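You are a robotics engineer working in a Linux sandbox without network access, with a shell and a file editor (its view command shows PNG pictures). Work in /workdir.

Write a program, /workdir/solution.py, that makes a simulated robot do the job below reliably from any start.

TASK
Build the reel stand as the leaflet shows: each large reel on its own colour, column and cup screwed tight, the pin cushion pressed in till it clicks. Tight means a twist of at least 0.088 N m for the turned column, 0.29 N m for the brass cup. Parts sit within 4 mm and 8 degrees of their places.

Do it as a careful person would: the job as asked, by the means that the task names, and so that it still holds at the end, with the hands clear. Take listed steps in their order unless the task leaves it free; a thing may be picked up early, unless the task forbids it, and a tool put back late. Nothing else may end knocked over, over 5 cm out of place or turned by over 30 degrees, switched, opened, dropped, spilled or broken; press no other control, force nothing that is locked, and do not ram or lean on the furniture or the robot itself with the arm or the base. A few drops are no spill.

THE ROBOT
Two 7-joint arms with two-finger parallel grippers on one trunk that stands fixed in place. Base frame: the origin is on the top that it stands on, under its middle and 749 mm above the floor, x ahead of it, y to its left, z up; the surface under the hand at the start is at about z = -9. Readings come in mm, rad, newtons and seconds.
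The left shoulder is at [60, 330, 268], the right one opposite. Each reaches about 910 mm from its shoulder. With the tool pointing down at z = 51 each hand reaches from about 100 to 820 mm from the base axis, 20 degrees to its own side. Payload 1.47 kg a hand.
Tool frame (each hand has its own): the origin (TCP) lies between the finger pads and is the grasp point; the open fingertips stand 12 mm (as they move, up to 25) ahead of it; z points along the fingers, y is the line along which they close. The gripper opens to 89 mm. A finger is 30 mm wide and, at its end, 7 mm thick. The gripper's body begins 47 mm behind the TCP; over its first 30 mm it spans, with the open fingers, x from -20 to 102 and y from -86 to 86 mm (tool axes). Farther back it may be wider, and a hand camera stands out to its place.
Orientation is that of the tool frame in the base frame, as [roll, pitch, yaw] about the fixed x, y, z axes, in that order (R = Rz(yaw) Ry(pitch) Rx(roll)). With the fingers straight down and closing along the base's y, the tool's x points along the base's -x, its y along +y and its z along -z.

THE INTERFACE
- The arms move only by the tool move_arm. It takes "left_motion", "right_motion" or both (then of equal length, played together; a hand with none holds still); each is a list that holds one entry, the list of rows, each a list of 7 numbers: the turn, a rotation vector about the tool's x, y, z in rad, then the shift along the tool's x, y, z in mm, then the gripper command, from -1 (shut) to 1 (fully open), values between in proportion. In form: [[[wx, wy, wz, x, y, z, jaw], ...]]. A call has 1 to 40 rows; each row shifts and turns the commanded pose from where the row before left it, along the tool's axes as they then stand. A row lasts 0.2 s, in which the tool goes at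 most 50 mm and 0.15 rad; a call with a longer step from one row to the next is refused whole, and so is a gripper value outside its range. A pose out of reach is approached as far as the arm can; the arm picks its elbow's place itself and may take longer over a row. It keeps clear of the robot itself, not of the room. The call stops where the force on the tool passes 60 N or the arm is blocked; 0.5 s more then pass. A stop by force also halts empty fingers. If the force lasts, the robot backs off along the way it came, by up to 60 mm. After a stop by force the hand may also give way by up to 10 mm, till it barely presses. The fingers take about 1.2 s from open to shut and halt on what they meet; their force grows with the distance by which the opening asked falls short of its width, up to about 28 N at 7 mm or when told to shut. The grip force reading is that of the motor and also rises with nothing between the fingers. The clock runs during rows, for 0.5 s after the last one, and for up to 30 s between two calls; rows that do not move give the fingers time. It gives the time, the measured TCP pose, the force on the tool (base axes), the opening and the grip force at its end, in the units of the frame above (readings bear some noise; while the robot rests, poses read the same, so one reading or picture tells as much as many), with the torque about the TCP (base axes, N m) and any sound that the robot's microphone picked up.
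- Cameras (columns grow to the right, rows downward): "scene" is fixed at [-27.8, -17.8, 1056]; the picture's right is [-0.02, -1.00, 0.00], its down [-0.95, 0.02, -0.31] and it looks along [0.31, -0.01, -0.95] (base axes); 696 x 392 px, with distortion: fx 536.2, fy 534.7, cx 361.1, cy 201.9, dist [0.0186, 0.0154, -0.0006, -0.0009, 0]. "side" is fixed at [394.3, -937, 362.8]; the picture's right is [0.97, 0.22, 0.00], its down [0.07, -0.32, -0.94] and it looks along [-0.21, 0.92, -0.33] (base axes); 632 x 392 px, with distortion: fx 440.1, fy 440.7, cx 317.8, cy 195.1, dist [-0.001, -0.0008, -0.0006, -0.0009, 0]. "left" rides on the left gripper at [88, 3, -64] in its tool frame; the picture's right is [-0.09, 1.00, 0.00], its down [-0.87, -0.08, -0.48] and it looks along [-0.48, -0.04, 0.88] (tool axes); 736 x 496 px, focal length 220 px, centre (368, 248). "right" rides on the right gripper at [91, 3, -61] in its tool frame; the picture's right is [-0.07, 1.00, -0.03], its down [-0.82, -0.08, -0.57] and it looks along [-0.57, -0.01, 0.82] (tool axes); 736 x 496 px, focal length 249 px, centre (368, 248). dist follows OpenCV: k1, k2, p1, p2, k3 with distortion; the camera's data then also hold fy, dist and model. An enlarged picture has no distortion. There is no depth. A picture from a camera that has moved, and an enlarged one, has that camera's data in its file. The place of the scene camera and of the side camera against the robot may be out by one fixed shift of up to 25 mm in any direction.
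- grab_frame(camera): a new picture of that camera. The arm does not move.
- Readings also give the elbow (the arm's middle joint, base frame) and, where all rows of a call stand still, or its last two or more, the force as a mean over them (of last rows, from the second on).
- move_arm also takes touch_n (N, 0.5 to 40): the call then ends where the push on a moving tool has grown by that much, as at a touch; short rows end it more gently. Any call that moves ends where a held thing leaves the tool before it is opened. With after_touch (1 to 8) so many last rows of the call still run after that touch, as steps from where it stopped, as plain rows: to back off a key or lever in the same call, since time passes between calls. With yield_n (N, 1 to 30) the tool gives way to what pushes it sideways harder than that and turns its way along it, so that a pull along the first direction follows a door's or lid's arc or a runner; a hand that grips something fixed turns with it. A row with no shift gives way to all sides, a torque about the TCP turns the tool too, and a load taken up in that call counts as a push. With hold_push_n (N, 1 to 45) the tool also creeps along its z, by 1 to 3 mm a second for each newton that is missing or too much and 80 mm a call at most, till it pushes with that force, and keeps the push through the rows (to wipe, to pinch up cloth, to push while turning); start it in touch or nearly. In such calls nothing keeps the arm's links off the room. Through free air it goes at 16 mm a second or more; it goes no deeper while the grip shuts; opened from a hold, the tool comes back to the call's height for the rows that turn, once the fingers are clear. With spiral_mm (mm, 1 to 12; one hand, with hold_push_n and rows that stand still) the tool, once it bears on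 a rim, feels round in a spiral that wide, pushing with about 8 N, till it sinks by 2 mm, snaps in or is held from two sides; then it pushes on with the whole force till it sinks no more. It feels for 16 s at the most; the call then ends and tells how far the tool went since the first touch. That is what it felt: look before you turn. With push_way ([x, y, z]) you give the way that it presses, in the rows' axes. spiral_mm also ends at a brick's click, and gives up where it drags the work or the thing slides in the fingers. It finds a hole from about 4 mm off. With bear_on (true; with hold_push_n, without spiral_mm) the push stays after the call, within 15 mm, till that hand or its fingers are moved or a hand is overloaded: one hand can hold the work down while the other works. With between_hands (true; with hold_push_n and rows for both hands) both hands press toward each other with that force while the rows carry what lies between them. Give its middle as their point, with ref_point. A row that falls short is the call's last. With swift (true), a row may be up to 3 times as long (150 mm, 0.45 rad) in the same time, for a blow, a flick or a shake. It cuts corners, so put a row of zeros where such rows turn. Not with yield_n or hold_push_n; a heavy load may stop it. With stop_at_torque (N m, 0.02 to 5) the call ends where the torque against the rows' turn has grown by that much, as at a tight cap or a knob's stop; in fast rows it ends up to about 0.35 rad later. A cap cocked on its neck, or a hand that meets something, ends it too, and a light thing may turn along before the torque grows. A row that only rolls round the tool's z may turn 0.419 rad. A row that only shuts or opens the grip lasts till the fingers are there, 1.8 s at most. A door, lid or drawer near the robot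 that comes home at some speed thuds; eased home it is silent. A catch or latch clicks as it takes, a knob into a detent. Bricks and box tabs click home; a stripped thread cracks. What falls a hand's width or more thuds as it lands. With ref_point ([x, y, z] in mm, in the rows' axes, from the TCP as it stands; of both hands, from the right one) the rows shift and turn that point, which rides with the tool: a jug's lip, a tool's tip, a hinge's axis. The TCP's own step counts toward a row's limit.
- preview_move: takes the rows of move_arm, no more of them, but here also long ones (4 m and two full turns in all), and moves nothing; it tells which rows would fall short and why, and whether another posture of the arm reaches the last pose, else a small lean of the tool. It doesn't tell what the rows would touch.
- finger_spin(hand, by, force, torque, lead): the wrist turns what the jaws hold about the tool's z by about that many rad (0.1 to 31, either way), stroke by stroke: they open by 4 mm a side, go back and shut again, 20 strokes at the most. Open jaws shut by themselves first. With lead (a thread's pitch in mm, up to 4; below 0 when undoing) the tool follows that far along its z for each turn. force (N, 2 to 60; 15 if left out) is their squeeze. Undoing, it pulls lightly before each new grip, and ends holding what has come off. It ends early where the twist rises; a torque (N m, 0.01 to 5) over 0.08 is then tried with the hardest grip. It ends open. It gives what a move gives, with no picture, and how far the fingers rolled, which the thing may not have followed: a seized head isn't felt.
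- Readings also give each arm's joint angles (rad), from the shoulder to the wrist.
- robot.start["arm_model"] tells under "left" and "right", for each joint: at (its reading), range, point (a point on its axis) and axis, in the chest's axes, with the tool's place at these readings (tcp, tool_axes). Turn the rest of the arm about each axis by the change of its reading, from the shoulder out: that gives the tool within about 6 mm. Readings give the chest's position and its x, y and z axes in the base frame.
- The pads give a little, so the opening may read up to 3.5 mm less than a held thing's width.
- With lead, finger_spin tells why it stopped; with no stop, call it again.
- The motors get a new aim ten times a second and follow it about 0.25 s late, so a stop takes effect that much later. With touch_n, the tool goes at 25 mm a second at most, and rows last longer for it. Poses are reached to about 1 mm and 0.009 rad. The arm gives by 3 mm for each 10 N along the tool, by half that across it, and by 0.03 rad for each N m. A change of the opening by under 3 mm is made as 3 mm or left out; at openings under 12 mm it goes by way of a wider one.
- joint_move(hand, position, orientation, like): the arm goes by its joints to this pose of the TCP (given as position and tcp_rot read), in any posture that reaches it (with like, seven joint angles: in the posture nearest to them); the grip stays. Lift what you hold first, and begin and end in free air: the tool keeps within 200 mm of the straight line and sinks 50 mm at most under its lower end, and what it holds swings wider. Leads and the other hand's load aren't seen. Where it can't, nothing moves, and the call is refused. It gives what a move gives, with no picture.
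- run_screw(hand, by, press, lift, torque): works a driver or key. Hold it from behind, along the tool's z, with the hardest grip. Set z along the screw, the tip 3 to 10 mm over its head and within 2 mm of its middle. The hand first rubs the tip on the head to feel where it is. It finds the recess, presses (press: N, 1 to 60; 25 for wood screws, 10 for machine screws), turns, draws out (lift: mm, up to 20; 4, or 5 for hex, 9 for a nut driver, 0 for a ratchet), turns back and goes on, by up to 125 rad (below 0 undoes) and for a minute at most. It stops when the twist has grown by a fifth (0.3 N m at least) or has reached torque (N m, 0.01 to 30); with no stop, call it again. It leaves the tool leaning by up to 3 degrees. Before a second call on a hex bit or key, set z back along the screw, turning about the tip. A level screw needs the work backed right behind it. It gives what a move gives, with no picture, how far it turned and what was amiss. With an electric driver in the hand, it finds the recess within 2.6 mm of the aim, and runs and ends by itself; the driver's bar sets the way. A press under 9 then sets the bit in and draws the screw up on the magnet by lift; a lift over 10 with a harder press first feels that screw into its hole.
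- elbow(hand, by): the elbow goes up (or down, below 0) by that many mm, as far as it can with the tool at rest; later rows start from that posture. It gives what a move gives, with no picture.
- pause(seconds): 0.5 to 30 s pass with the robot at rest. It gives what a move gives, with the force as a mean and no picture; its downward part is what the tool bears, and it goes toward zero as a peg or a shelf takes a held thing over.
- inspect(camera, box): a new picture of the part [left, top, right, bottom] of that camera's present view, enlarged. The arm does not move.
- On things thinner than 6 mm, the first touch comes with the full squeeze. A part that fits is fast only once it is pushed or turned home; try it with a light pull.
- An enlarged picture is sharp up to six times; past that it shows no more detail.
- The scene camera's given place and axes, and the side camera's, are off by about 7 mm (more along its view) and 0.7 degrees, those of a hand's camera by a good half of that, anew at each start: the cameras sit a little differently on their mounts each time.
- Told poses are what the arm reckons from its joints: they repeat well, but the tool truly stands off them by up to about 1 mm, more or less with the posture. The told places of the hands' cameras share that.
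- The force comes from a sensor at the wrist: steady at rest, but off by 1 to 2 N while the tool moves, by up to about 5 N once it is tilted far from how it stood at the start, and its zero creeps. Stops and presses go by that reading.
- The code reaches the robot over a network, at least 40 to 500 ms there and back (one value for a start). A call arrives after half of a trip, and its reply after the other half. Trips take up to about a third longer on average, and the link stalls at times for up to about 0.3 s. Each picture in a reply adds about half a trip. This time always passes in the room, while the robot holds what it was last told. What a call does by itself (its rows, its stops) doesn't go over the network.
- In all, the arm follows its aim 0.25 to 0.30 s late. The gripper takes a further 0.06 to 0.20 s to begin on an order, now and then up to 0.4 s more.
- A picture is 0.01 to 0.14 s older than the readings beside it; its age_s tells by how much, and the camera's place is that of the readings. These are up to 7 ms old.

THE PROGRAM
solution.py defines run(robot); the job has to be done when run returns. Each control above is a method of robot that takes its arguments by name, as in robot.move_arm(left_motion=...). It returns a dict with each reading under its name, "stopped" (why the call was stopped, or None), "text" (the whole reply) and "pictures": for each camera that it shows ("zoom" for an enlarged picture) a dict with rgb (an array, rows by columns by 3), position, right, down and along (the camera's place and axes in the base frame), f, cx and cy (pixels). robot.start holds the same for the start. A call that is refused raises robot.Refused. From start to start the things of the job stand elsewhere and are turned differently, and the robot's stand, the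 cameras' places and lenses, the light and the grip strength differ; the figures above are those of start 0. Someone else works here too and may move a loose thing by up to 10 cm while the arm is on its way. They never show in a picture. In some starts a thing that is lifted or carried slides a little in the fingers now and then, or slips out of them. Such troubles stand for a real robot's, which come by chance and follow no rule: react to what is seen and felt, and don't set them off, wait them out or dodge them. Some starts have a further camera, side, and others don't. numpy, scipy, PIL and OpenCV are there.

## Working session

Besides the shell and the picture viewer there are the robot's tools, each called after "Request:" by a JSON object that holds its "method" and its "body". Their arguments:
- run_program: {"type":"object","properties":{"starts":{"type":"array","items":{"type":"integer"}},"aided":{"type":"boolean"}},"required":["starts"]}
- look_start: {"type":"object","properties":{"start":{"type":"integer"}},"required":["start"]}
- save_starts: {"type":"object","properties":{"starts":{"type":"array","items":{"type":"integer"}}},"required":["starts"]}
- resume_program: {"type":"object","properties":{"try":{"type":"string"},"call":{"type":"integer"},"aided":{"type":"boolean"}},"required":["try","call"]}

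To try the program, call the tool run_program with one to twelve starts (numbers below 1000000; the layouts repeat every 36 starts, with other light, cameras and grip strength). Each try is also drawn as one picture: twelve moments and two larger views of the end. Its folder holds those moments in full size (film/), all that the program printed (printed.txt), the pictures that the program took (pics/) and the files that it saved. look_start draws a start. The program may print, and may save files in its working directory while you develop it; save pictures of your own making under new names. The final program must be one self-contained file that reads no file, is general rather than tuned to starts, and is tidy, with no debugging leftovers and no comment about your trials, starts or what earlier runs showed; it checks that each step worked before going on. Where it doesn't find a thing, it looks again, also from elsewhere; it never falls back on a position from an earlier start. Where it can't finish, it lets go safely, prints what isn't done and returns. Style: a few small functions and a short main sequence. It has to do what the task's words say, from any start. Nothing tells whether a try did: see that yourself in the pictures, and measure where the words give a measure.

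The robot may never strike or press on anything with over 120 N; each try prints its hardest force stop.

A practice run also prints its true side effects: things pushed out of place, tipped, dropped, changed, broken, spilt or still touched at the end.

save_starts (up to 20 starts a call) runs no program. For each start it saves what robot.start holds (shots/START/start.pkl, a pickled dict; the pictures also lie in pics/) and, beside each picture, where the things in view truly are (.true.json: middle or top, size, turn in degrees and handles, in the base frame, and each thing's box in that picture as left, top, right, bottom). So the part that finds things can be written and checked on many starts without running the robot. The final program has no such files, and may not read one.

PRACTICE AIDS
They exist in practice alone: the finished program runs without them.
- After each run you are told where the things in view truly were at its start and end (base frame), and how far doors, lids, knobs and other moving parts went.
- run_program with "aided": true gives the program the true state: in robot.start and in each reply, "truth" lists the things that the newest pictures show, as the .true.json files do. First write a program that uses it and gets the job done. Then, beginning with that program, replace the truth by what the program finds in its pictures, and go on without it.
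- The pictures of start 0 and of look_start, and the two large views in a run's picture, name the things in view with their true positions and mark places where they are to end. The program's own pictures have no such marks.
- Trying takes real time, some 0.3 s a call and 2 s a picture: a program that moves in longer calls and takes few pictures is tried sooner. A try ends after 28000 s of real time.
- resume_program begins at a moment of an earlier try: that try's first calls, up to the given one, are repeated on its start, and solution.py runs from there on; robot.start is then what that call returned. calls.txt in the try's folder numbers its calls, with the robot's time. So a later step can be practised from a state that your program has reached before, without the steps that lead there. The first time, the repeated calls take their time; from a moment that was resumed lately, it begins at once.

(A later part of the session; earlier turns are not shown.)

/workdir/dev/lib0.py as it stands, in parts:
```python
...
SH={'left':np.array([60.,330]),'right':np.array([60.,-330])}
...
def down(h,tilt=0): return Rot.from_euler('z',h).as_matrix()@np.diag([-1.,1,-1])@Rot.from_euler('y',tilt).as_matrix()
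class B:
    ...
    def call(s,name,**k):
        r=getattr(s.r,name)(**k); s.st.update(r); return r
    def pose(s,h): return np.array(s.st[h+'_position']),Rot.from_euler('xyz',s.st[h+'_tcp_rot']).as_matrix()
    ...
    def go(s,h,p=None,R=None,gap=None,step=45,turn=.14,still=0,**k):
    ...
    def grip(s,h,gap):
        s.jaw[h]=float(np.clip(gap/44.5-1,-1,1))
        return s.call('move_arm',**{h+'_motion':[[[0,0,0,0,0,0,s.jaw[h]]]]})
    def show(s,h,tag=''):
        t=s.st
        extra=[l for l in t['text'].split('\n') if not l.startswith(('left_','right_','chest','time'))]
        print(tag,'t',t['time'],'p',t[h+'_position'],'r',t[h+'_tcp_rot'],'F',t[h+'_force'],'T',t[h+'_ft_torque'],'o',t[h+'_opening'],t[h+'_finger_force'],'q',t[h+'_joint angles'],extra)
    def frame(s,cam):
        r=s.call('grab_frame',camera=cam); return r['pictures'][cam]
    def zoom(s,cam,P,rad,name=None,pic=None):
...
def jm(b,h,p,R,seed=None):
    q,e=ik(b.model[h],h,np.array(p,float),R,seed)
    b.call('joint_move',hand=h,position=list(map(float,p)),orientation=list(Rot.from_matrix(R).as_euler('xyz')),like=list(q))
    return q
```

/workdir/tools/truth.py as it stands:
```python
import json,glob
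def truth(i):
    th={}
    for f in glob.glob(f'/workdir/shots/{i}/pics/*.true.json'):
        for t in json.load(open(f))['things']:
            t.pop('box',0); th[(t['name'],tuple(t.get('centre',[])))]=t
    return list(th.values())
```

```bash
cd /workdir; cat $(ls -d runs/* | tail -1)/printed.txt | sed 's/rad about the base axes//; s/it does with the tool turned by/LEAN/; s/the robot.s body/body/; s/ and 0.0 rad//' | cut -c1-230
```

```text
[-0.23 -0.59 -0.    2.37  0.    1.37 -0.23]
jm t 3.4 p [359.8, 400.4, 300.1] r [3.14, 0.0, -0.001] F [0.1, -0.1, -0.1] T [0.01, 0.02, -0.01] o 88.8 0.0 q [-0.218, -0.59, -0.01, 2.365, -0.003, 1.365, -0.229] []
[ 0.   -0.57  0.    2.64  0.    1.07  0.  ]
jm t 7.2 p [360.2, -330.3, 200.0] r [-3.14, 0.0, -0.002] F [0.1, -0.1, 0.3] T [0.03, 0.02, 0.0] o 88.8 0.1 q [-0.01, -0.569, 0.009, 2.641, 0.007, 1.07, -0.007] []
0 90 row 2, 3 (row 2: meet body; short by 42.0 mm; NONE; LEAN [0.0, 0.524, 0.0] )
0 100 row 2, 3 (row 2: meet body; short by 29.0 mm; NONE; LEAN [-0.367, 0.367, 0.0] )
0 110 row 2, 3 (row 2: joint 2, 4 at its end (1 is at the shoulder); short by 17.0 mm; NONE; LEAN [0.0, 0.262, 0.0] )
0 120 row 2, 3 (row 2: joint 2, 4 at its end (1 is at the shoulder); short by 9.0 mm; NONE; LEAN [0.0, 0.262, 0.0] )
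0 130 row 3 (row 3: joint 2, 4 at its end (1 is at the shoulder); short by 76.0 mm; another posture of the arm reaches the last pose)
0 145 row 3 (row 3: joint 2, 4 at its end (1 is at the shoulder); short by 57.0 mm; another posture of the arm reaches the last pose)
0 160 row 3 (row 3: joint 2, 4 at its end (1 is at the shoulder); short by 29.0 mm; another posture of the arm reaches the last pose)
0 180 every row is in reach
0 200 every row is in reach
0 220 every row is in reach
0.8 90 row 2, 3 (row 2: joint 2, 4 at its end (1 is at the shoulder); short by 31.0 mm; NONE)
0.8 100 row 2, 3 (row 2: joint 2, 4 at its end (1 is at the shoulder); short by 24.0 mm; NONE)
0.8 110 row 2, 3 (row 2: joint 2, 4 at its end (1 is at the shoulder); short by 17.0 mm; NONE)
0.8 120 row 2, 3 (row 2: joint 2, 4 at its end (1 is at the shoulder); short by 9.0 mm; NONE)
0.8 130 row 3 (row 3: joint 2, 4 at its end (1 is at the shoulder); short by 76.0 mm; another posture of the arm reaches the last pose)
0.8 145 row 3 (row 3: joint 2, 4 at its end (1 is at the shoulder); short by 57.0 mm; another posture of the arm reaches the last pose)
0.8 160 row 3 (row 3: joint 2, 4 at its end (1 is at the shoulder); short by 29.0 mm; another posture of the arm reaches the last pose)
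0.8 180 every row is in reach
0.8 200 every row is in reach
0.8 220 every row is in reach
1.57 90 row 2, 3 (row 2: meet body; short by 72.0 mm; NONE)
1.57 100 row 2, 3 (row 2: meet body; short by 62.0 mm; NONE)
1.57 110 row 2, 3 (row 2: meet body; short by 53.0 mm; NONE)
1.57 120 row 2, 3 (row 2: meet body; short by 42.0 mm; NONE)
1.57 130 row 2, 3 (row 2: meet body; short by 32.0 mm; NONE)
1.57 145 row 2, 3 (row 2: meet body; short by 15.0 mm; NONE; LEAN [0.0, 0.262, 0.0] )
1.57 160 row 3 (row 3: joint 2, 4 at its end (1 is at the shoulder); short by 29.0 mm; NONE; LEAN [0.0, 0.262, 0.0] )
1.57 180 every row is in reach
1.57 200 every row is in reach
1.57 220 every row is in reach
2.4 90 row 2, 3 (row 2: meet body; short by 36.0 mm; NONE)
2.4 100 row 2, 3 (row 2: meet body; short by 24.0 mm; NONE)
2.4 110 row 2, 3 (row 2: joint 2, 4 at its end (1 is at the shoulder); short by 17.0 mm; NONE)
2.4 120 row 2, 3 (row 2: joint 2, 4 at its end (1 is at the shoulder); short by 9.0 mm; NONE)
2.4 130 row 3 (row 3: joint 2, 4 at its end (1 is at the shoulder); short by 76.0 mm; NONE; LEAN [-0.192, 0.175, 0.0] )
2.4 145 row 3 (row 3: joint 2, 4 at its end (1 is at the shoulder); short by 57.0 mm; another posture of the arm reaches the last pose)
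2.4 160 row 3 (row 3: joint 2, 4 at its end (1 is at the shoulder); short by 29.0 mm; another posture of the arm reaches the last pose)
2.4 180 every row is in reach
2.4 200 every row is in reach
2.4 220 every row is in reach
tilt 0.15 90 [-0.15  0.   -0.99] row 2, 3 (row 2: meet body; short by 23.0 mm; NONE; LEAN [-0.367, 0.367, 0.052] )
tilt 0.15 100 [-0.15  0.   -0.99] row 2, 3 (row 2: joint 4 at its end (1 is at the shoulder); short by 19.0 mm; NONE; LEAN [-0.192, 0.192, 0.035] )
tilt 0.15 110 [-0.15  0.   -0.99] row 3 (row 3: joint 2, 4 at its end (1 is at the shoulder); short by 45.0 mm; NONE; LEAN [-0.192, 0.192, 0.035] )
tilt 0.15 120 [-0.15  0.   -0.99] row 3 (row 3: joint 2, 4 at its end (1 is at the shoulder); short by 26.0 mm; another posture of the arm reaches the last pose)
tilt 0.15 130 [-0.15  0.   -0.99] row 3 (row 3: joint 2, 4 at its end (1 is at the shoulder); short by 7.0 mm; another posture of the arm reaches the last pose)
tilt 0.15 145 [-0.15  0.   -0.99] every row is in reach
tilt 0.15 160 [-0.15  0.   -0.99] every row is in reach
tilt 0.3 90 [-0.3   0.   -0.96] row 2, 3 (row 2: meet body; short by 9.0 mm; NONE; LEAN [-0.175, 0.192, 0.052] )
tilt 0.3 100 [-0.3   0.   -0.96] row 3 (row 3: meet body; short by 39.0 mm; NONE; LEAN [-0.175, 0.192, 0.052] )
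tilt 0.3 110 [-0.3   0.   -0.96] every row is in reach
tilt 0.3 120 [-0.3   0.   -0.96] every row is in reach
tilt 0.3 130 [-0.3   0.   -0.96] every row is in reach
tilt 0.3 145 [-0.3   0.   -0.96] every row is in reach
tilt 0.3 160 [-0.3   0.   -0.96] every row is in reach
tilt 0.45 90 [-0.43  0.   -0.9 ] every row is in reach
tilt 0.45 100 [-0.43  0.   -0.9 ] every row is in reach
tilt 0.45 110 [-0.43  0.   -0.9 ] every row is in reach
tilt 0.45 120 [-0.43  0.   -0.9 ] every row is in reach
tilt 0.45 130 [-0.43  0.   -0.9 ] every row is in reach
tilt 0.45 145 [-0.43  0.   -0.9 ] every row is in reach
tilt 0.45 160 [-0.43  0.   -0.9 ] every row is in reach
[ 0.94 -0.17  0.    2.31  0.    1.   -0.63]
jm t 17.7 p [300.4, -0.4, 200.5] r [-3.138, 0.002, 1.571] F [0.2, -0.1, 0.6] T [0.02, 0.03, 0.0] o 88.8 0.0 q [0.923, -0.171, 0.016, 2.307, 0.005, 1.007, -0.635] []
[42, 230] 1.5 row 2, 3 (row 2: meet the other arm; short by 136.0 mm; NONE)
[42, 230] 1.25 row 2, 3 (row 2: meet the other arm; short by 148.0 mm; NONE)
[42, 230] 1.0 row 2, 3 (row 2: meet the other arm; short by 127.0 mm; NONE)
[42, 230] 1.75 row 2, 3 (row 2: meet the other arm; short by 171.0 mm; NONE)
[53, 225] 1.5 row 2, 3 (row 2: meet the other arm; short by 122.0 mm; NONE)
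[53, 225] 1.25 row 2, 3 (row 2: meet the other arm; short by 139.0 mm; NONE)
[53, 225] 1.0 row 2, 3 (row 2: meet the other arm; short by 113.0 mm; NONE)
[53, 225] 1.75 row 2, 3 (row 2: meet the other arm; short by 161.0 mm; NONE)
[92, 251] 1.5 row 2, 3 (row 2: meet the other arm; short by 98.0 mm; NONE)
[92, 251] 1.25 row 2, 3 (row 2: meet the other arm; short by 134.0 mm; NONE)
[92, 251] 1.0 row 2, 3 (row 2: meet the other arm; short by 92.0 mm; NONE)
[92, 251] 1.75 row 2, 3 (row 2: meet the other arm; short by 153.0 mm; NONE)
[175, 313] 1.5 row 2, 3 (row 2: meet the other arm; short by 104.0 mm; NONE)
[175, 313] 1.25 row 2, 3 (row 2: meet the other arm; short by 41.0 mm; NONE)
[175, 313] 1.0 row 2, 3 (row 2: meet the other arm; short by 36.0 mm; NONE; LEAN [0.0, 0.262, 0.0] )
[175, 313] 1.75 row 2, 3 (row 2: meet the other arm; short by 111.0 mm; NONE)
[171, 343] 1.5 row 2, 3 (row 2: meet the other arm; short by 127.0 mm; NONE)
[171, 343] 1.25 row 2, 3 (row 2: meet the other arm; short by 62.0 mm; NONE)
[171, 343] 1.0 row 2, 3 (row 2: meet the other arm; short by 50.0 mm; NONE; LEAN [0.367, 0.367, 0.0] )
[171, 343] 1.75 row 2, 3 (row 2: meet the other arm; short by 132.0 mm; NONE)
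[173, 373] 1.5 row 2, 3 (row 2: meet the other arm; short by 140.0 mm; NONE)
[173, 373] 1.25 row 2, 3 (row 2: the arm is stretched; short by 12.0 mm; NONE; LEAN [0.192, 0.192, 0.0] )
[173, 373] 1.0 row 2, 3 (row 2: meet the other arm; short by 26.0 mm; NONE; LEAN [0.192, 0.192, 0.0] )
[173, 373] 1.75 row 2, 3 (row 2: meet the other arm; short by 111.0 mm; NONE)
[135, 394] 1.5 row 2, 3 (row 2: meet the other arm; short by 197.0 mm; NONE)
[135, 394] 1.25 row 2, 3 (row 2: meet the other arm; short by 169.0 mm; NONE)
[135, 394] 1.0 row 2, 3 (row 2: meet the other arm; short by 138.0 mm; NONE)
[135, 394] 1.75 row 2, 3 (row 2: meet the other arm; short by 206.0 mm; NONE)
[157, 429] 1.5 row 2, 3 (row 2: meet the other arm; short by 194.0 mm; NONE)
[157, 429] 1.25 row 2, 3 (row 2: the arm is stretched; short by 72.0 mm; NONE)
[157, 429] 1.0 row 2, 3 (row 2: the arm is stretched; short by 78.0 mm; NONE)
[157, 429] 1.75 row 2, 3 (row 2: meet the other arm; short by 165.0 mm; NONE)
[184, 404] 1.5 row 2, 3 (row 2: meet the other arm; short by 134.0 mm; NONE)
[184, 404] 1.25 row 2, 3 (row 2: the arm is stretched; short by 48.0 mm; NONE)
[184, 404] 1.0 row 2, 3 (row 2: the arm is stretched; short by 48.0 mm; NONE)
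[184, 404] 1.75 row 2, 3 (row 2: meet the other arm; short by 60.0 mm; NONE)
[16, 79] 1.5 every row is in reach
[16, 79] 1.25 row 3 (row 3: meet body; short by 28.0 mm; NONE)
[16, 79] 1.0 row 3 (row 3: meet body; short by 75.0 mm; NONE)
[16, 79] 1.75 row 2, 3 (row 2: meet body; short by 18.0 mm; NONE)
[82, 31] 1.5 row 3 (row 3: meet body; short by 58.0 mm; NONE)
[82, 31] 1.25 every row is in reach
[82, 31] 1.0 every row is in reach
[82, 31] 1.75 row 3 (row 3: meet body; short by 32.0 mm; NONE)
[72, -71] 1.5 every row is in reach
[72, -71] 1.25 row 3 (row 3: meet body; short by 28.0 mm; NONE)
[72, -71] 1.0 every row is in reach
[72, -71] 1.75 row 3 (row 3: meet body; short by 104.0 mm; NONE; LEAN [0.0, 0.262, 0.0] )
[94, 77] 1.5 every row is in reach
[94, 77] 1.25 every row is in reach
[94, 77] 1.0 every row is in reach
[94, 77] 1.75 every row is in reach
[110, 41] 1.5 every row is in reach
[110, 41] 1.25 every row is in reach
[110, 41] 1.0 every row is in reach
[110, 41] 1.75 every row is in reach
[ 0.32 -0.23  0.    2.08  0.    1.3   1.89]
jm t 28.6 p [450.2, -200.4, 299.8] r [3.141, 0.004, -1.572] F [0.1, 0.0, 0.3] T [0.0, 0.03, 0.0] o 88.8 0.2 q [0.347, -0.23, -0.024, 2.077, -0.003, 1.295, 1.895] []
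[ 0.59 -1.45  0.    3.12  0.02  1.07 -0.05]
jm t 31.7 p [250.1, -199.8, 199.3] r [-3.142, -0.403, 0.628] F [-0.1, -0.2, 0.5] T [0.01, 0.01, 0.0] o 88.8 0.2 q [0.581, -1.456, 0.007, 3.126, 0.028, 1.068, -0.054] []
```

Request:
{"method": "save_starts", "body": {"starts": [36,39,75]}}

```text
shots/36: start.pkl, pics/000_scene.true.json, pics/000_right.true.json, pics/000_left.true.json, pics/000_side.true.json
shots/39: start.pkl, pics/000_scene.true.json, pics/000_right.true.json, pics/000_left.true.json, pics/000_side.true.json
shots/75: start.pkl, pics/000_scene.true.json, pics/000_right.true.json, pics/000_left.true.json, pics/000_side.true.json
```

```bash
cd /workdir && cat > /tmp/a.py <<'E'
import sys; sys.path.insert(0,'/workdir/tools')
from truth import truth
import numpy as np,cv2,pickle
for i in (3,39,75):
    print(i,[(t['name'][:9],t['centre'][:2],t['size'][0],t['yaw']) for t in sorted(truth(i),key=lambda t:t['name']) if 'pin' not in t['name'].split()])
def rect(p,z,res=3):
    X,Y=np.mgrid[900:-150:-res,900:-600:-res].astype(float)
    d=np.stack([X,Y,X*0+z],-1)-p['position']; w=np.maximum(d@p['along'],1)
    u=p['cx']+p['f']*(d@p['right'])/w; v=p['cy']+p['f']*(d@p['down'])/w
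    im=cv2.remap(p['rgb'][:,:,::-1].copy(),u.astype('f4'),v.astype('f4'),1)
    for y in range(400,900,100): cv2.line(im,((900-y)//res,0),((900-y)//res,999),(255,0,0)); cv2.putText(im,str(y//100),((900-y)//res,12),0,.4,(0,0,255))
    for x in range(500,900,100): cv2.line(im,(0,(900-x)//res),(999,(900-x)//res),(255,0,0)); cv2.putText(im,str(x//100),(480,(900-x)//res),0,.4,(0,0,255))
    return im
ims=[]
for i in (24,30,16,25,9,28,13,26,22):
    s=pickle.load(open(f'shots/{i}/start.pkl','rb'))
    im=rect(s['pictures']['scene'],-5); cv2.putText(im,str(i),(5,340),0,1,(0,0,255),2); ims.append(im)
cv2.imwrite('/tmp/o.png',np.vstack([np.hstack(ims[k:k+3]) for k in (0,3,6)]))
E
python3 /tmp/a.py
```

```text
3 [('large blu', [234.0, 221.0], 34.0, -176.0), ('large gre', [402.0, -413.0], 34.0, -14.0), ('large pin', [466.0, 58.0], 34.0, -23.0), ('large red', [467.0, -102.0], 34.0, 49.0), ('large yel', [150.0, 39.0], 34.0, 128.0), ('reel stan', [309.0, -6.0], 181.0, -93.0), ('small whi', [333.0, -155.0], 25.0, -128.0), ('small whi', [265.0, 148.0], 25.0, 137.0), ('small whi', [451.0, -44.0], 25.0, 27.0), ('small whi', [414.0, -308.0], 25.0, -154.0), ('turned co', [406.0, -183.0], 30.0, 80.0), ('upper tie', [229.0, -303.0], 123.0, -4.0)]
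39 [('large blu', [234.0, 221.0], 34.0, -176.0), ('large gre', [402.0, -413.0], 34.0, -14.0), ('large pin', [466.0, 58.0], 34.0, -23.0), ('large red', [467.0, -102.0], 34.0, 49.0), ('large yel', [150.0, 39.0], 34.0, 128.0), ('reel stan', [309.0, -6.0], 181.0, -93.0), ('small whi', [333.0, -155.0], 25.0, -128.0), ('small whi', [265.0, 148.0], 25.0, 137.0), ('small whi', [451.0, -44.0], 25.0, 27.0), ('small whi', [414.0, -308.0], 25.0, -154.0), ('turned co', [406.0, -183.0], 30.0, 80.0), ('upper tie', [229.0, -303.0], 123.0, -4.0)]
75 [('large blu', [234.0, 220.0], 34.0, -176.0), ('large gre', [402.0, -413.0], 34.0, -14.0), ('large pin', [466.0, 58.0], 34.0, -23.0), ('large red', [467.0, -102.0], 34.0, 49.0), ('large yel', [150.0, 39.0], 34.0, 128.0), ('reel stan', [309.0, -6.0], 181.0, -93.0), ('small whi', [333.0, -155.0], 25.0, -128.0), ('small whi', [265.0, 148.0], 25.0, 137.0), ('small whi', [451.0, -44.0], 25.0, 27.0), ('small whi', [414.0, -308.0], 25.0, -154.0), ('turned co', [406.0, -183.0], 30.0, 80.0), ('upper tie', [229.0, -303.0], 123.0, -4.0)]
```

View /tmp/o.png

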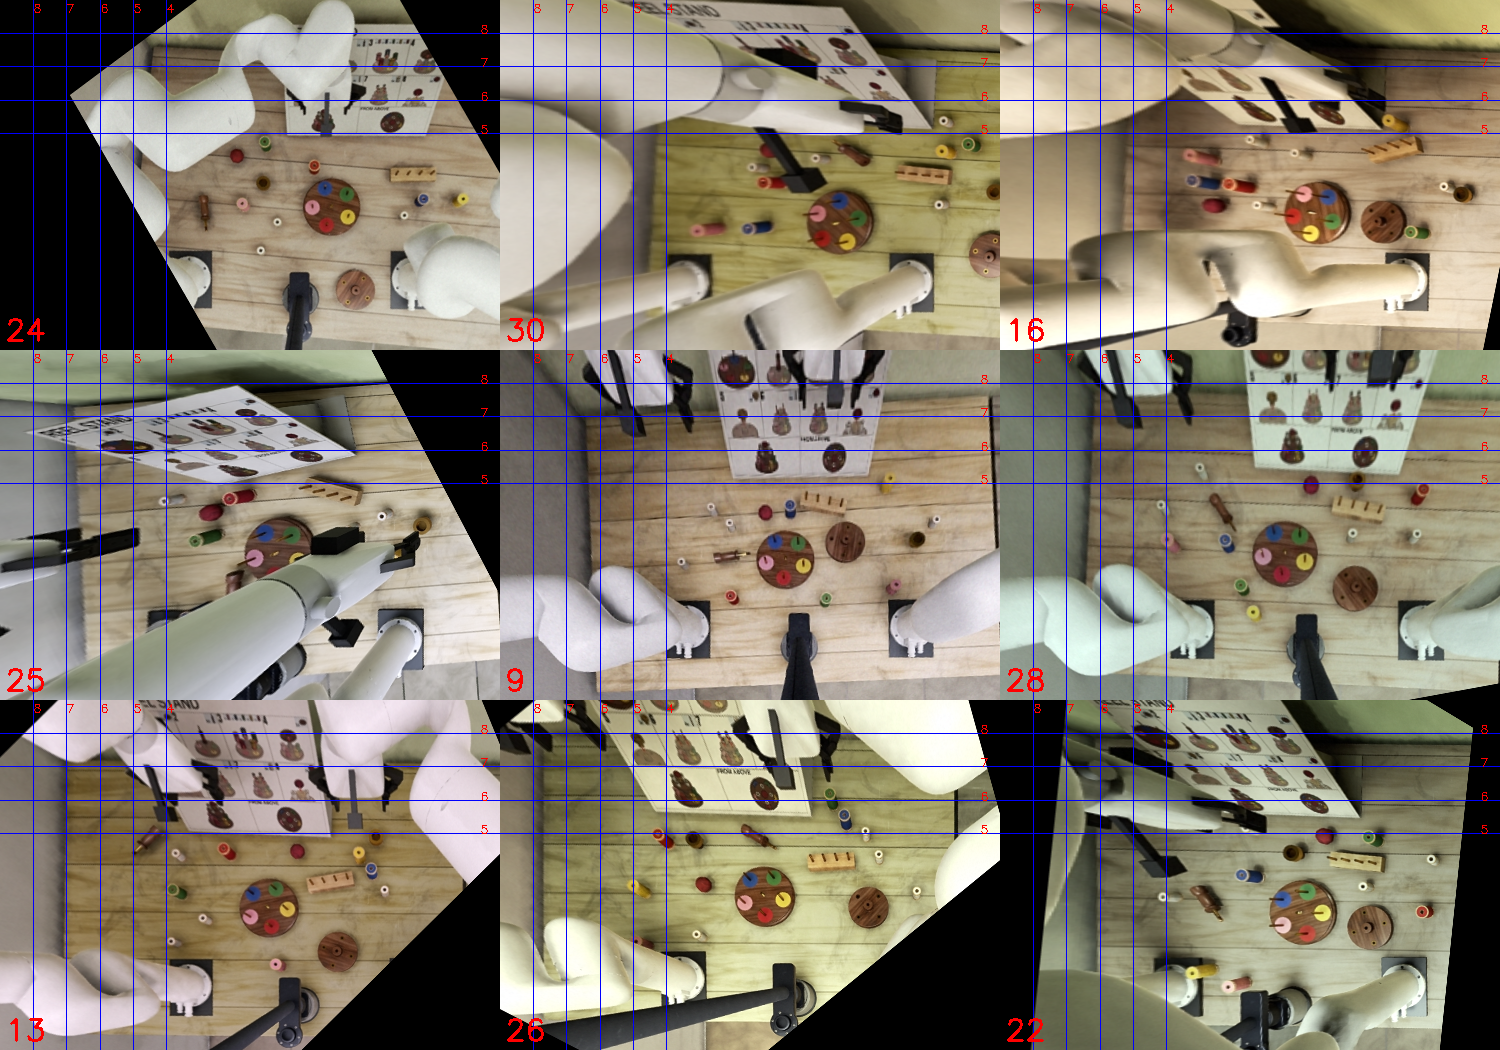

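```bash
cd /workdir && cat > dev/e3.py <<'E'
def run(robot):
    b=B(robot); b.model=robot.start['arm_model']; out={'survey':[],'cal':[]}
    t0=time.time()
    for h in SH:
        p,R=b.pose(h); b.go(h,[min(p[0],420),p[1],380])
    park={h:np.array([380,SH[h][1],420]) for h in SH}
    order=sorted(SH,key=lambda h:-abs(b.pose(h)[0][1]))
    for h in order:
        jm(b,h,park[h],down(np.pi)); b.show(h,'park')
    def shot(h,box,lst):
        z=b.call('inspect',camera=h,box=box)['pictures']['zoom']; z['hand']=h; z['pose']=b.pose(h); out[lst].append(z)
    for h in SH:
        sg=np.sign(SH[h][1])
        for p in (park[h],[300,sg*90,400]):
            jm(b,h,p,down(np.pi))
            z=b.frame(h); z['hand']=h; z['pose']=b.pose(h); out.setdefault('full',[]).append(z)
            for t in b.st.get('truth',[]):
                if t['name']=='reel stand base': base=np.array(t['centre'])
            for box in ([30,20,380,256],[356,20,706,256],[30,150,380,386],[356,150,706,386]): shot(h,box,'survey')
        az=np.arctan2(*(base[:2]-SH[h])[::-1])
        for d,z,tl in ((0,260,0),(-2,150,0),(0,150,0),(2,150,0),(0,170,.4),(0,170,-.3)):
            R=down(az+np.pi+d,tl)
            try: jm(b,h,[*base[:2],0]-R[:,2]*z,R)
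            except robot.Refused as e: print('REFUSED',e); continue
            b.call('pause',seconds=.5)
            z=b.zoom(h,[*base[:2],15],105); z['hand']=h; z['pose']=b.pose(h); out['cal'].append(z)
        jm(b,h,park[h],down(np.pi))
    pickle.dump(out,open('data.pkl','wb'))
    print('real',time.time()-t0)
E
cat dev/lib0.py dev/e3.py > solution.py
```

```text
(no output)
```

Request:
{"method": "run_program", "body": {"starts": [3,60], "aided": true}}

```text
start 3: the program ran to its end; ended at 71 s after 68 calls; force stops 0; side effects: none; picture: runs/007_start3/film.png
truly, at the start (base frame, mm): reel stand base middle [309.0, -6.0, 18.0], turned -93.0 degrees; large red reel middle [467.0, -102.0, 13.0], turned 49.0 degrees; large yellow reel middle [150.0, 39.0, 13.0], turned 128.0 degrees; large green reel middle [402.0, -413.0, 13.0], turned -14.0 degrees; large blue reel middle [234.0, 221.0, 13.0], turned -176.0 degrees; large pink reel middle [466.0, 58.0, 13.0], turned -23.0 degrees; upper tier middle [229.0, -303.0, 5.0], turned -4.0 degrees; brass pin middle [279.0, 259.0, 18.0], turned -32.0 degrees; small white reel middle [333.0, -155.0, 6.0], turned -128.0 degrees; brass pin middle [291.0, 293.0, 18.0], turned 141.0 degrees; small white reel middle [265.0, 148.0, 6.0], turned 137.0 degrees; brass pin middle [304.0, 327.0, 18.0], turned 147.0 degrees; small white reel middle [451.0, -44.0, 6.0], turned 27.0 degrees; brass pin middle [316.0, 361.0, 18.0], turned -136.0 degrees; small white reel middle [414.0, -308.0, 6.0], turned -154.0 degrees; turned column middle [406.0, -183.0, 6.0], turned 80.0 degrees
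truly, at the end (base frame, mm): reel stand base middle [309.0, -6.0, 18.0], turned -93.0 degrees; large red reel middle [467.0, -102.0, 13.0], turned 49.0 degrees; large yellow reel middle [150.0, 39.0, 13.0], turned 128.0 degrees; large green reel middle [402.0, -413.0, 13.0], turned -14.0 degrees; large blue reel middle [234.0, 221.0, 13.0], turned -176.0 degrees; large pink reel middle [466.0, 58.0, 13.0], turned -23.0 degrees; upper tier middle [229.0, -303.0, 5.0], turned -4.0 degrees; brass pin middle [279.0, 259.0, 18.0], turned -32.0 degrees; small white reel middle [333.0, -155.0, 6.0], turned -128.0 degrees; brass pin middle [291.0, 293.0, 18.0], turned 141.0 degrees; small white reel middle [265.0, 148.0, 6.0], turned 137.0 degrees; brass pin middle [304.0, 327.0, 18.0], turned 147.0 degrees; small white reel middle [451.0, -44.0, 6.0], turned 27.0 degrees; brass pin middle [316.0, 361.0, 18.0], turned -136.0 degrees; small white reel middle [414.0, -308.0, 6.0], turned -154.0 degrees; turned column middle [406.0, -183.0, 6.0], turned 80.0 degrees
park t 6.2 p [379.8, 329.8, 419.4] r [3.14, 0.0, -0.004] F [0.1, 0.0, 0.0] T [-0.01, 0.02, 0.0] o 88.8 0.0 q [0.007, -0.478, -0.005, 1.941, 0.0, 1.679, 0.0] []
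park t 10.0 p [380.1, -330.4, 419.6] r [-3.141, 0.0, -0.001] F [-0.3, 0.2, 0.2] T [-0.02, -0.04, 0.0] o 88.8 0.1 q [-0.012, -0.476, 0.007, 1.939, 0.003, 1.679, -0.003] []
real 54.92650842666626

start 60: the program ran to its end; ended at 75 s after 66 calls; force stops 0; side effects: none; picture: runs/007_start60/film.png
truly, at the start (base frame, mm): reel stand base middle [268.0, -90.0, 22.0], turned -105.0 degrees; large red reel middle [380.0, -39.0, 18.0], turned 65.0 degrees; large yellow reel middle [284.0, -459.0, 18.0], turned 99.0 degrees; large green reel middle [448.0, 104.0, 18.0], turned -127.0 degrees; large blue reel middle [284.0, -348.0, 18.0], turned -135.0 degrees; large pink reel middle [272.0, 167.0, 18.0], turned 154.0 degrees; upper tier middle [24.0, -161.0, 10.0], turned -34.0 degrees; brass pin middle [361.0, -275.0, 22.0], turned -58.0 degrees; small white reel middle [139.0, 115.0, 11.0], turned -10.0 degrees; brass pin middle [361.0, -308.0, 22.0], turned 12.0 degrees; small white reel middle [221.0, 67.0, 11.0], turned 119.0 degrees; brass pin middle [361.0, -342.0, 22.0], turned 50.0 degrees; small white reel middle [133.0, -463.0, 11.0], turned 3.0 degrees; brass pin middle [362.0, -376.0, 22.0], turned 36.0 degrees; small white reel middle [240.0, -297.0, 11.0], turned 1.0 degrees; turned column middle [248.0, 283.0, 11.0], turned 175.0 degrees
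truly, at the end (base frame, mm): reel stand base middle [268.0, -90.0, 22.0], turned -105.0 degrees; large red reel middle [380.0, -39.0, 18.0], turned 65.0 degrees; large yellow reel middle [284.0, -459.0, 18.0], turned 99.0 degrees; large green reel middle [448.0, 104.0, 18.0], turned -127.0 degrees; large blue reel middle [284.0, -348.0, 18.0], turned -135.0 degrees; large pink reel middle [272.0, 167.0, 18.0], turned 154.0 degrees; upper tier middle [24.0, -161.0, 10.0], turned -34.0 degrees; brass pin middle [361.0, -275.0, 22.0], turned -58.0 degrees; small white reel middle [139.0, 115.0, 11.0], turned -10.0 degrees; brass pin middle [361.0, -308.0, 22.0], turned 12.0 degrees; small white reel middle [221.0, 67.0, 11.0], turned 119.0 degrees; brass pin middle [361.0, -342.0, 22.0], turned 50.0 degrees; small white reel middle [133.0, -463.0, 11.0], turned 3.0 degrees; brass pin middle [362.0, -376.0, 22.0], turned 36.0 degrees; small white reel middle [240.0, -297.0, 11.0], turned 1.0 degrees; turned column middle [248.0, 283.0, 11.0], turned 175.0 degrees
park t 6.3 p [379.5, -329.8, 420.0] r [-3.14, 0.0, 0.002] F [0.0, -0.3, -0.2] T [0.05, 0.01, 0.0] o 88.8 0.2 q [-0.014, -0.48, 0.009, 1.941, 0.005, 1.679, -0.007] []
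park t 9.8 p [380.3, 330.1, 419.6] r [-3.139, 0.002, 0.003] F [-0.1, 0.0, -0.3] T [-0.01, -0.01, -0.01] o 88.8 0.1 q [-0.003, -0.475, 0.003, 1.937, 0.0, 1.681, 0.003] []
REFUSED it found no way there; nothing moved
real 58.07369327545166
```

```bash
cd /workdir; df -h . | tail -1; du -sh runs/*; cat > tools/mosaic.py <<'E'
import sys,pickle,numpy as np,cv2
def rect(p,z,res=1.):
    X,Y=np.mgrid[760:-60:-res,750:-750:-res].astype(float)
    d=np.stack([X,Y,X*0+z],-1)-p['position']; w=np.maximum(d@p['along'],1)
    u=p['cx']+p['f']*(d@p['right'])/w; v=p['cy']+p['f']*(d@p['down'])/w
    im=cv2.remap(p['rgb'][:,:,::-1].copy(),u.astype('f4'),v.astype('f4'),1)
    ok=(u>0)&(v>0)&(u<p['rgb'].shape[1]-1)&(v<p['rgb'].shape[0]-1)
    return im,ok,np.linalg.norm(d[...,:2]+[120,0],axis=-1)
D=pickle.load(open(sys.argv[1]+'/data.pkl','rb'))
best=None
for p in D['survey']:
    im,ok,d=rect(p,float(sys.argv[2])); d[~ok]=1e9
    if best is None: best=d;M=im
    else: m=d<best; M[m]=im[m]; best[m]=d[m]
cv2.imwrite('/tmp/o.png',M)
E
python3 tools/mosaic.py runs/*6_start3 20
```

```text
/dev/vda        252G  1.8G   80G   3% /
11M	runs/003_start0
18M	runs/004_start3
8.5M	runs/005_start3
60M	runs/007_start3
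54M	runs/007_start60Traceback (most recent call last):
  File "/workdir/tools/mosaic.py", line 9, in <module>
    D=pickle.load(open(sys.argv[1]+'/data.pkl','rb'))
                  ~~~~^^^^^^^^^^^^^^^^^^^^^^^^^^^^^^
FileNotFoundError: [Errno 2] No such file or directory: 'runs/*6_start3/data.pkl'
```

View /tmp/o.png

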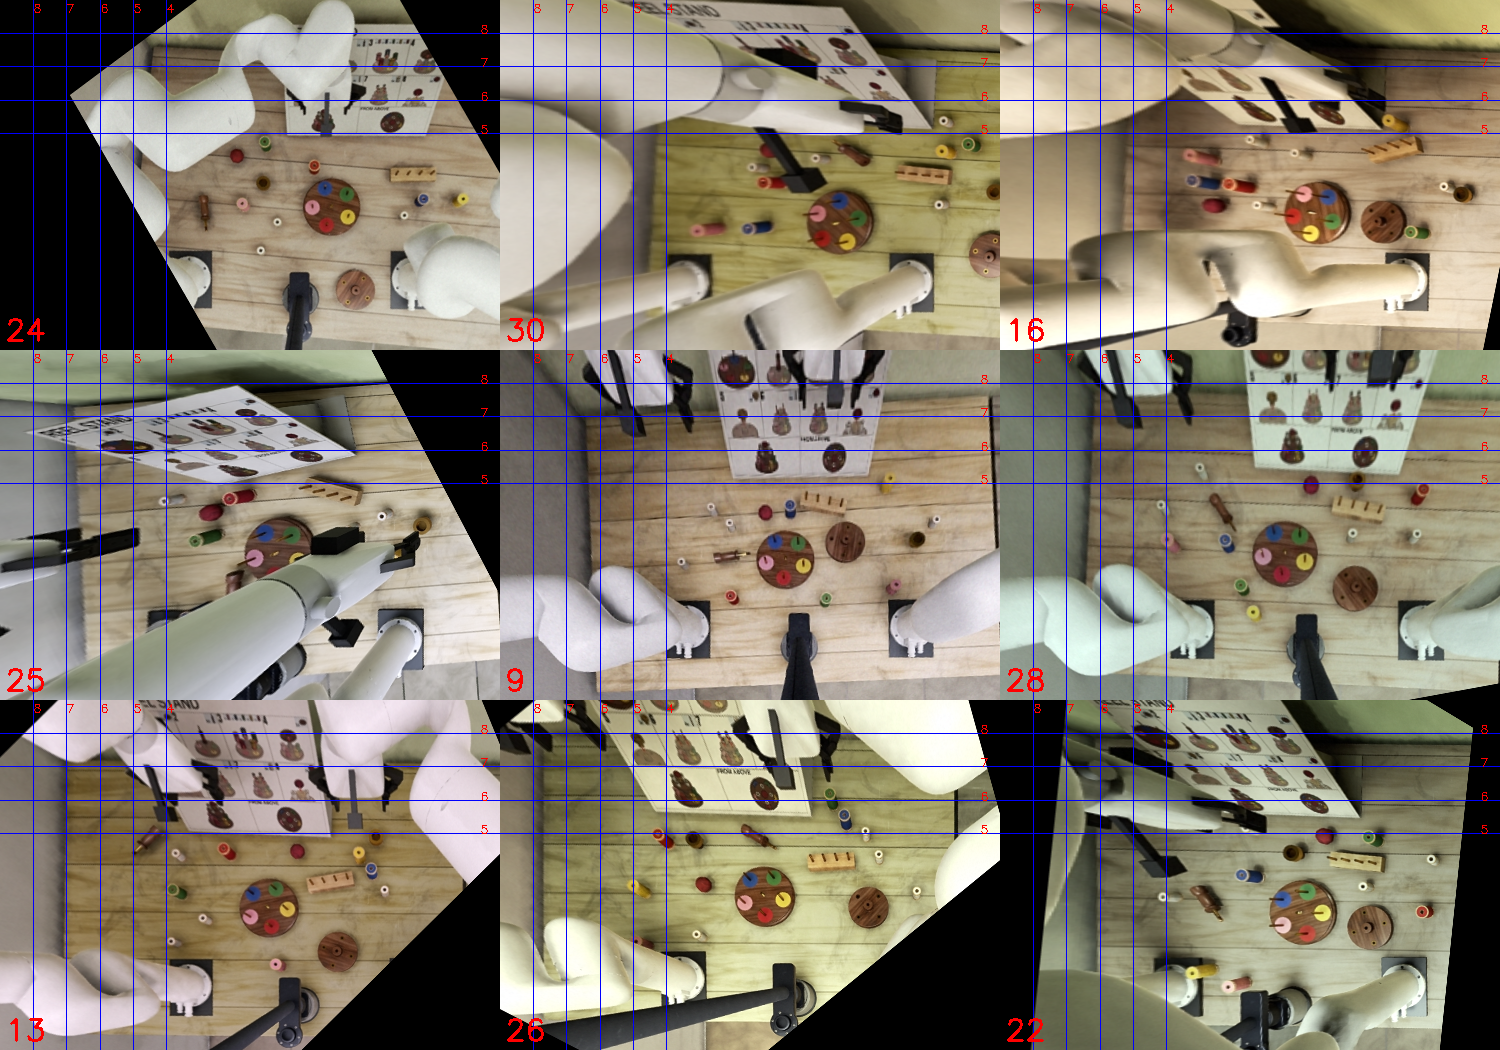

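```bash
cd /workdir && python3 tools/mosaic.py runs/007_start3 20
```

```text
(no output)
```

View /tmp/o.png

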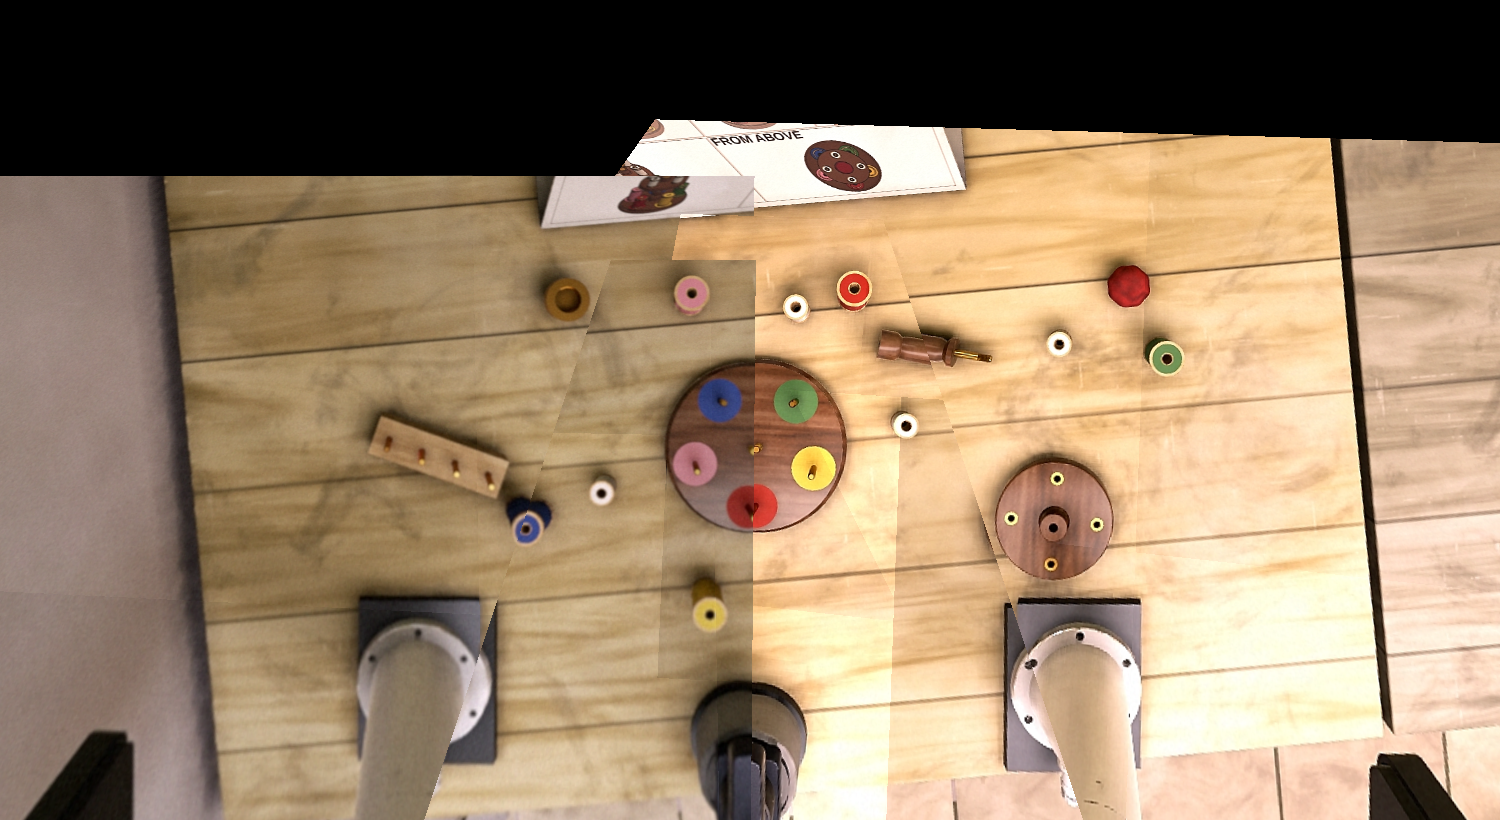

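```bash
cd /workdir && cat > dev/e4.py <<'E'
def run(robot):
    b=B(robot); b.model=robot.start['arm_model']; out=[]
    for h in SH:
        p,R=b.pose(h); b.go(h,[min(p[0],420),p[1],380])
    park={h:np.array([380,SH[h][1],420]) for h in SH}
    for h in SH: jm(b,h,park[h],down(np.pi))
    def shot(v,h,name,off,rad):
        p,R=b.pose(h); z=b.zoom(v,p+R@off,rad); z['pose']=(p,R); z['name']=name; z['gap']=b.st[h+'_opening']; out.append(z)
    for h,v,things in (('left','right',[('cup',[461,183,32],70,np.pi*.6),('pin',[304,327,45],25,np.pi*.9),('large',[466,58,30],55,np.pi*.5)]),
                       ('right','left',[('cush',[474,-379,25],70,np.pi*1.3),('small',[333,-155,23],50,np.pi),('tier',[229,-303,32],50,np.pi),('col',[409,-165,19],50,np.radians(260))])):
        sg=np.sign(SH[h][1])
        jm(b,h,park[h],down(np.pi))
        jm(b,v,[400,-sg*130,270],down(-sg*np.pi/2,1.1)); b.show(v,'viewer')
        S=[400,sg*130,235]
        if h=='left':
            jm(b,h,[400,sg*330,160],down(-sg*np.pi/2))
            for g in (89,50,15):
                b.grip(h,g); b.show(h,'grip'); shot(v,h,f'front{g}',[0,0,-60],110)
            jm(b,h,[400,sg*330,160],down(np.pi)); shot(v,h,'side',[20,0,-90],140)
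        for name,p,g,hd in things:
            p=np.array(p,float)
            jm(b,h,p+[0,0,130],down(hd)); b.grip(h,g); b.go(h,p,step=25); b.show(h,name+' at'); b.grip(h,0); b.show(h,name+' grip')
            b.go(h,p+[0,0,130],step=20); b.call('pause',seconds=1); b.show(h,name+' up')
            jm(b,h,S,down(-sg*np.pi/2)); shot(v,h,name,[0,0,20],35)
            b.go(h,np.array(S)+[0,-sg*80,120]); shot(v,h,name+'_under',[0,0,20],35)
            shot(h,h,name+'_own',[0,0,20],45)
            jm(b,h,p+[0,0,130],down(hd)); b.go(h,p+[0,0,25]); b.go(h,p-[0,0,2],touch_n=4); b.show(h,name+' down'); b.grip(h,g); b.go(h,p+[0,0,150])
        jm(b,v,park[v],down(np.pi))
    pickle.dump(out,open('data.pkl','wb'))
E
cat dev/lib0.py dev/e4.py > solution.py
```

```text
(no output)
```

Request:
{"method": "run_program", "body": {"starts": [3]}}

```text
start 3: the program ran to its end; ended at 220 s after 133 calls; force stops 0; side effects: none; picture: runs/008_start3/film.png
truly, at the start (base frame, mm): reel stand base middle [309.0, -6.0, 18.0], turned -93.0 degrees; large red reel middle [467.0, -102.0, 13.0], turned 49.0 degrees; large yellow reel middle [150.0, 39.0, 13.0], turned 128.0 degrees; large green reel middle [402.0, -413.0, 13.0], turned -14.0 degrees; large blue reel middle [234.0, 221.0, 13.0], turned -176.0 degrees; large pink reel middle [466.0, 58.0, 13.0], turned -23.0 degrees; upper tier middle [229.0, -303.0, 5.0], turned -4.0 degrees; brass pin middle [279.0, 259.0, 18.0], turned -32.0 degrees; small white reel middle [333.0, -155.0, 6.0], turned -128.0 degrees; brass pin middle [291.0, 293.0, 18.0], turned 141.0 degrees; small white reel middle [265.0, 148.0, 6.0], turned 137.0 degrees; brass pin middle [304.0, 327.0, 18.0], turned 147.0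 degrees; small white reel middle [451.0, -44.0, 6.0], turned 27.0 degrees; brass pin middle [316.0, 361.0, 18.0], turned -136.0 degrees; small white reel middle [414.0, -308.0, 6.0], turned -154.0 degrees; turned column middle [406.0, -183.0, 6.0], turned 80.0 degrees
truly, at the end (base frame, mm): reel stand base middle [309.0, -6.0, 18.0], turned -93.0 degrees; large red reel middle [467.0, -102.0, 13.0], turned 49.0 degrees; large yellow reel middle [150.0, 39.0, 13.0], turned 128.0 degrees; large green reel middle [402.0, -413.0, 13.0], turned -14.0 degrees; large blue reel middle [234.0, 221.0, 13.0], turned -176.0 degrees; large pink reel middle [466.0, 58.0, 13.0], turned -21.0 degrees; upper tier middle [229.0, -302.0, 5.0], turned -4.0 degrees; brass pin middle [280.0, 259.0, 18.0], turned -32.0 degrees; small white reel middle [333.0, -155.0, 6.0], turned -128.0 degrees; small white reel middle [265.0, 148.0, 6.0], turned 137.0 degrees; brass pin middle [408.0, 108.0, -6.0], turned -168.0 degrees; small white reel middle [451.0, -44.0, 6.0], turned 27.0 degrees; brass pin middle [316.0, 361.0, 18.0], turned -136.0 degrees; small white reel middle [414.0, -308.0, 6.0], turned -154.0 degrees; turned column middle [406.0, -184.0, 6.0], turned 170.0 degrees; brass cup middle [462.0, 181.0, 6.0], turned -72.0 degrees
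s asked; the commanded pose now lies on the row's line, as far along as the tool got"]
tier at t 169.5 p [230.1, -302.5, 40.1] r [-3.141, 0.0, -0.002] F [0.2, -0.6, 0.1] T [0.09, 0.04, -0.01] o 50.0 0.0 q [0.927, -1.97, -1.581, 3.166, -1.571, 1.97, 0.956] ['right hand out of reach, approached as far as the arm can: row 6 (row 6: joint 4 at its end (1 is at the shoulder); short by 7.0 mm and 0.0 rad)', "right joints allow a turn about the tool's z of: [2.094, -2.967]"]
tier grip t 170.9 p [230.6, -302.8, 40.1] r [3.141, 0.005, 0.0] F [0.4, -0.5, 0.0] T [0.06, 0.06, 0.0] o 28.1 28.1 q [0.946, -1.969, -1.576, 3.157, -1.566, 1.972, 0.965] ["right joints allow a turn about the tool's z of: [2.094, -2.967]"]
tier up t 174.6 p [228.5, -303.0, 161.0] r [3.141, 0.005, 0.0] F [0.2, -0.3, -1.2] T [0.04, 0.05, 0.0] o 28.1 27.4 q [1.206, -1.695, -0.787, 2.946, -0.81, 1.834, 1.065] []
tier down t 185.7 p [230.5, -302.5, 40.0] r [3.142, 0.0, 0.0] F [0.8, -1.2, 0.5] T [0.19, 0.08, -0.03] o 28.1 27.8 q [0.934, -1.974, -1.581, 3.164, -1.573, 1.974, 0.958] ['right hand out of reach, approached as far as the arm can: row 1 (row 1: joint 4 at its end (1 is at the shoulder); short by 10.0 mm and 0.0 rad)', "right joints allow a turn about the tool's z of: [2.094, -2.967]"]
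col at t 194.2 p [409.3, -165.3, 19.2] r [-3.138, 0.003, 1.397] F [0.3, -0.4, 0.3] T [0.06, 0.04, 0.0] o 50.0 0.1 q [0.435, 0.171, 0.005, 2.553, -0.003, 0.421, -0.953] ["right joints allow a turn about the tool's z of: [4.712, -2.269]"]
col grip t 195.9 p [409.0, -165.1, 19.7] r [-3.138, 0.003, 1.397] F [0.2, -0.8, 0.7] T [0.08, 0.07, -0.01] o 24.8 27.8 q [0.435, 0.169, 0.007, 2.555, -0.003, 0.422, -0.953] ["right joints allow a turn about the tool's z of: [4.712, -2.269]"]
col up t 199.6 p [408.1, -164.8, 149.0] r [-3.141, 0.002, 1.397] F [0.5, -0.7, -0.5] T [0.11, 0.07, -0.01] o 24.8 27.5 q [0.428, -0.169, 0.016, 2.468, 0.002, 0.845, -0.955] []
STOP stopped in row 1 (right hand): the force on the tool changed by as much as was asked; the commanded pose now lies on the row's line, as far along as the tool got
col down t 213.5 p [408.6, -165.1, 19.6] r [3.141, -0.002, 1.394] F [0.5, -0.4, 0.5] T [0.14, 0.05, -0.01] o 24.8 28.2 q [0.499, 0.166, -0.054, 2.559, 0.024, 0.415, -0.97] ["right joints allow a turn about the tool's z of: [4.712, -2.269]", "stopped in row 1 (right hand): the force on the tool changed by as much as was asked; the commanded pose now lies on the row's line, as far along as the tool got"]
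```

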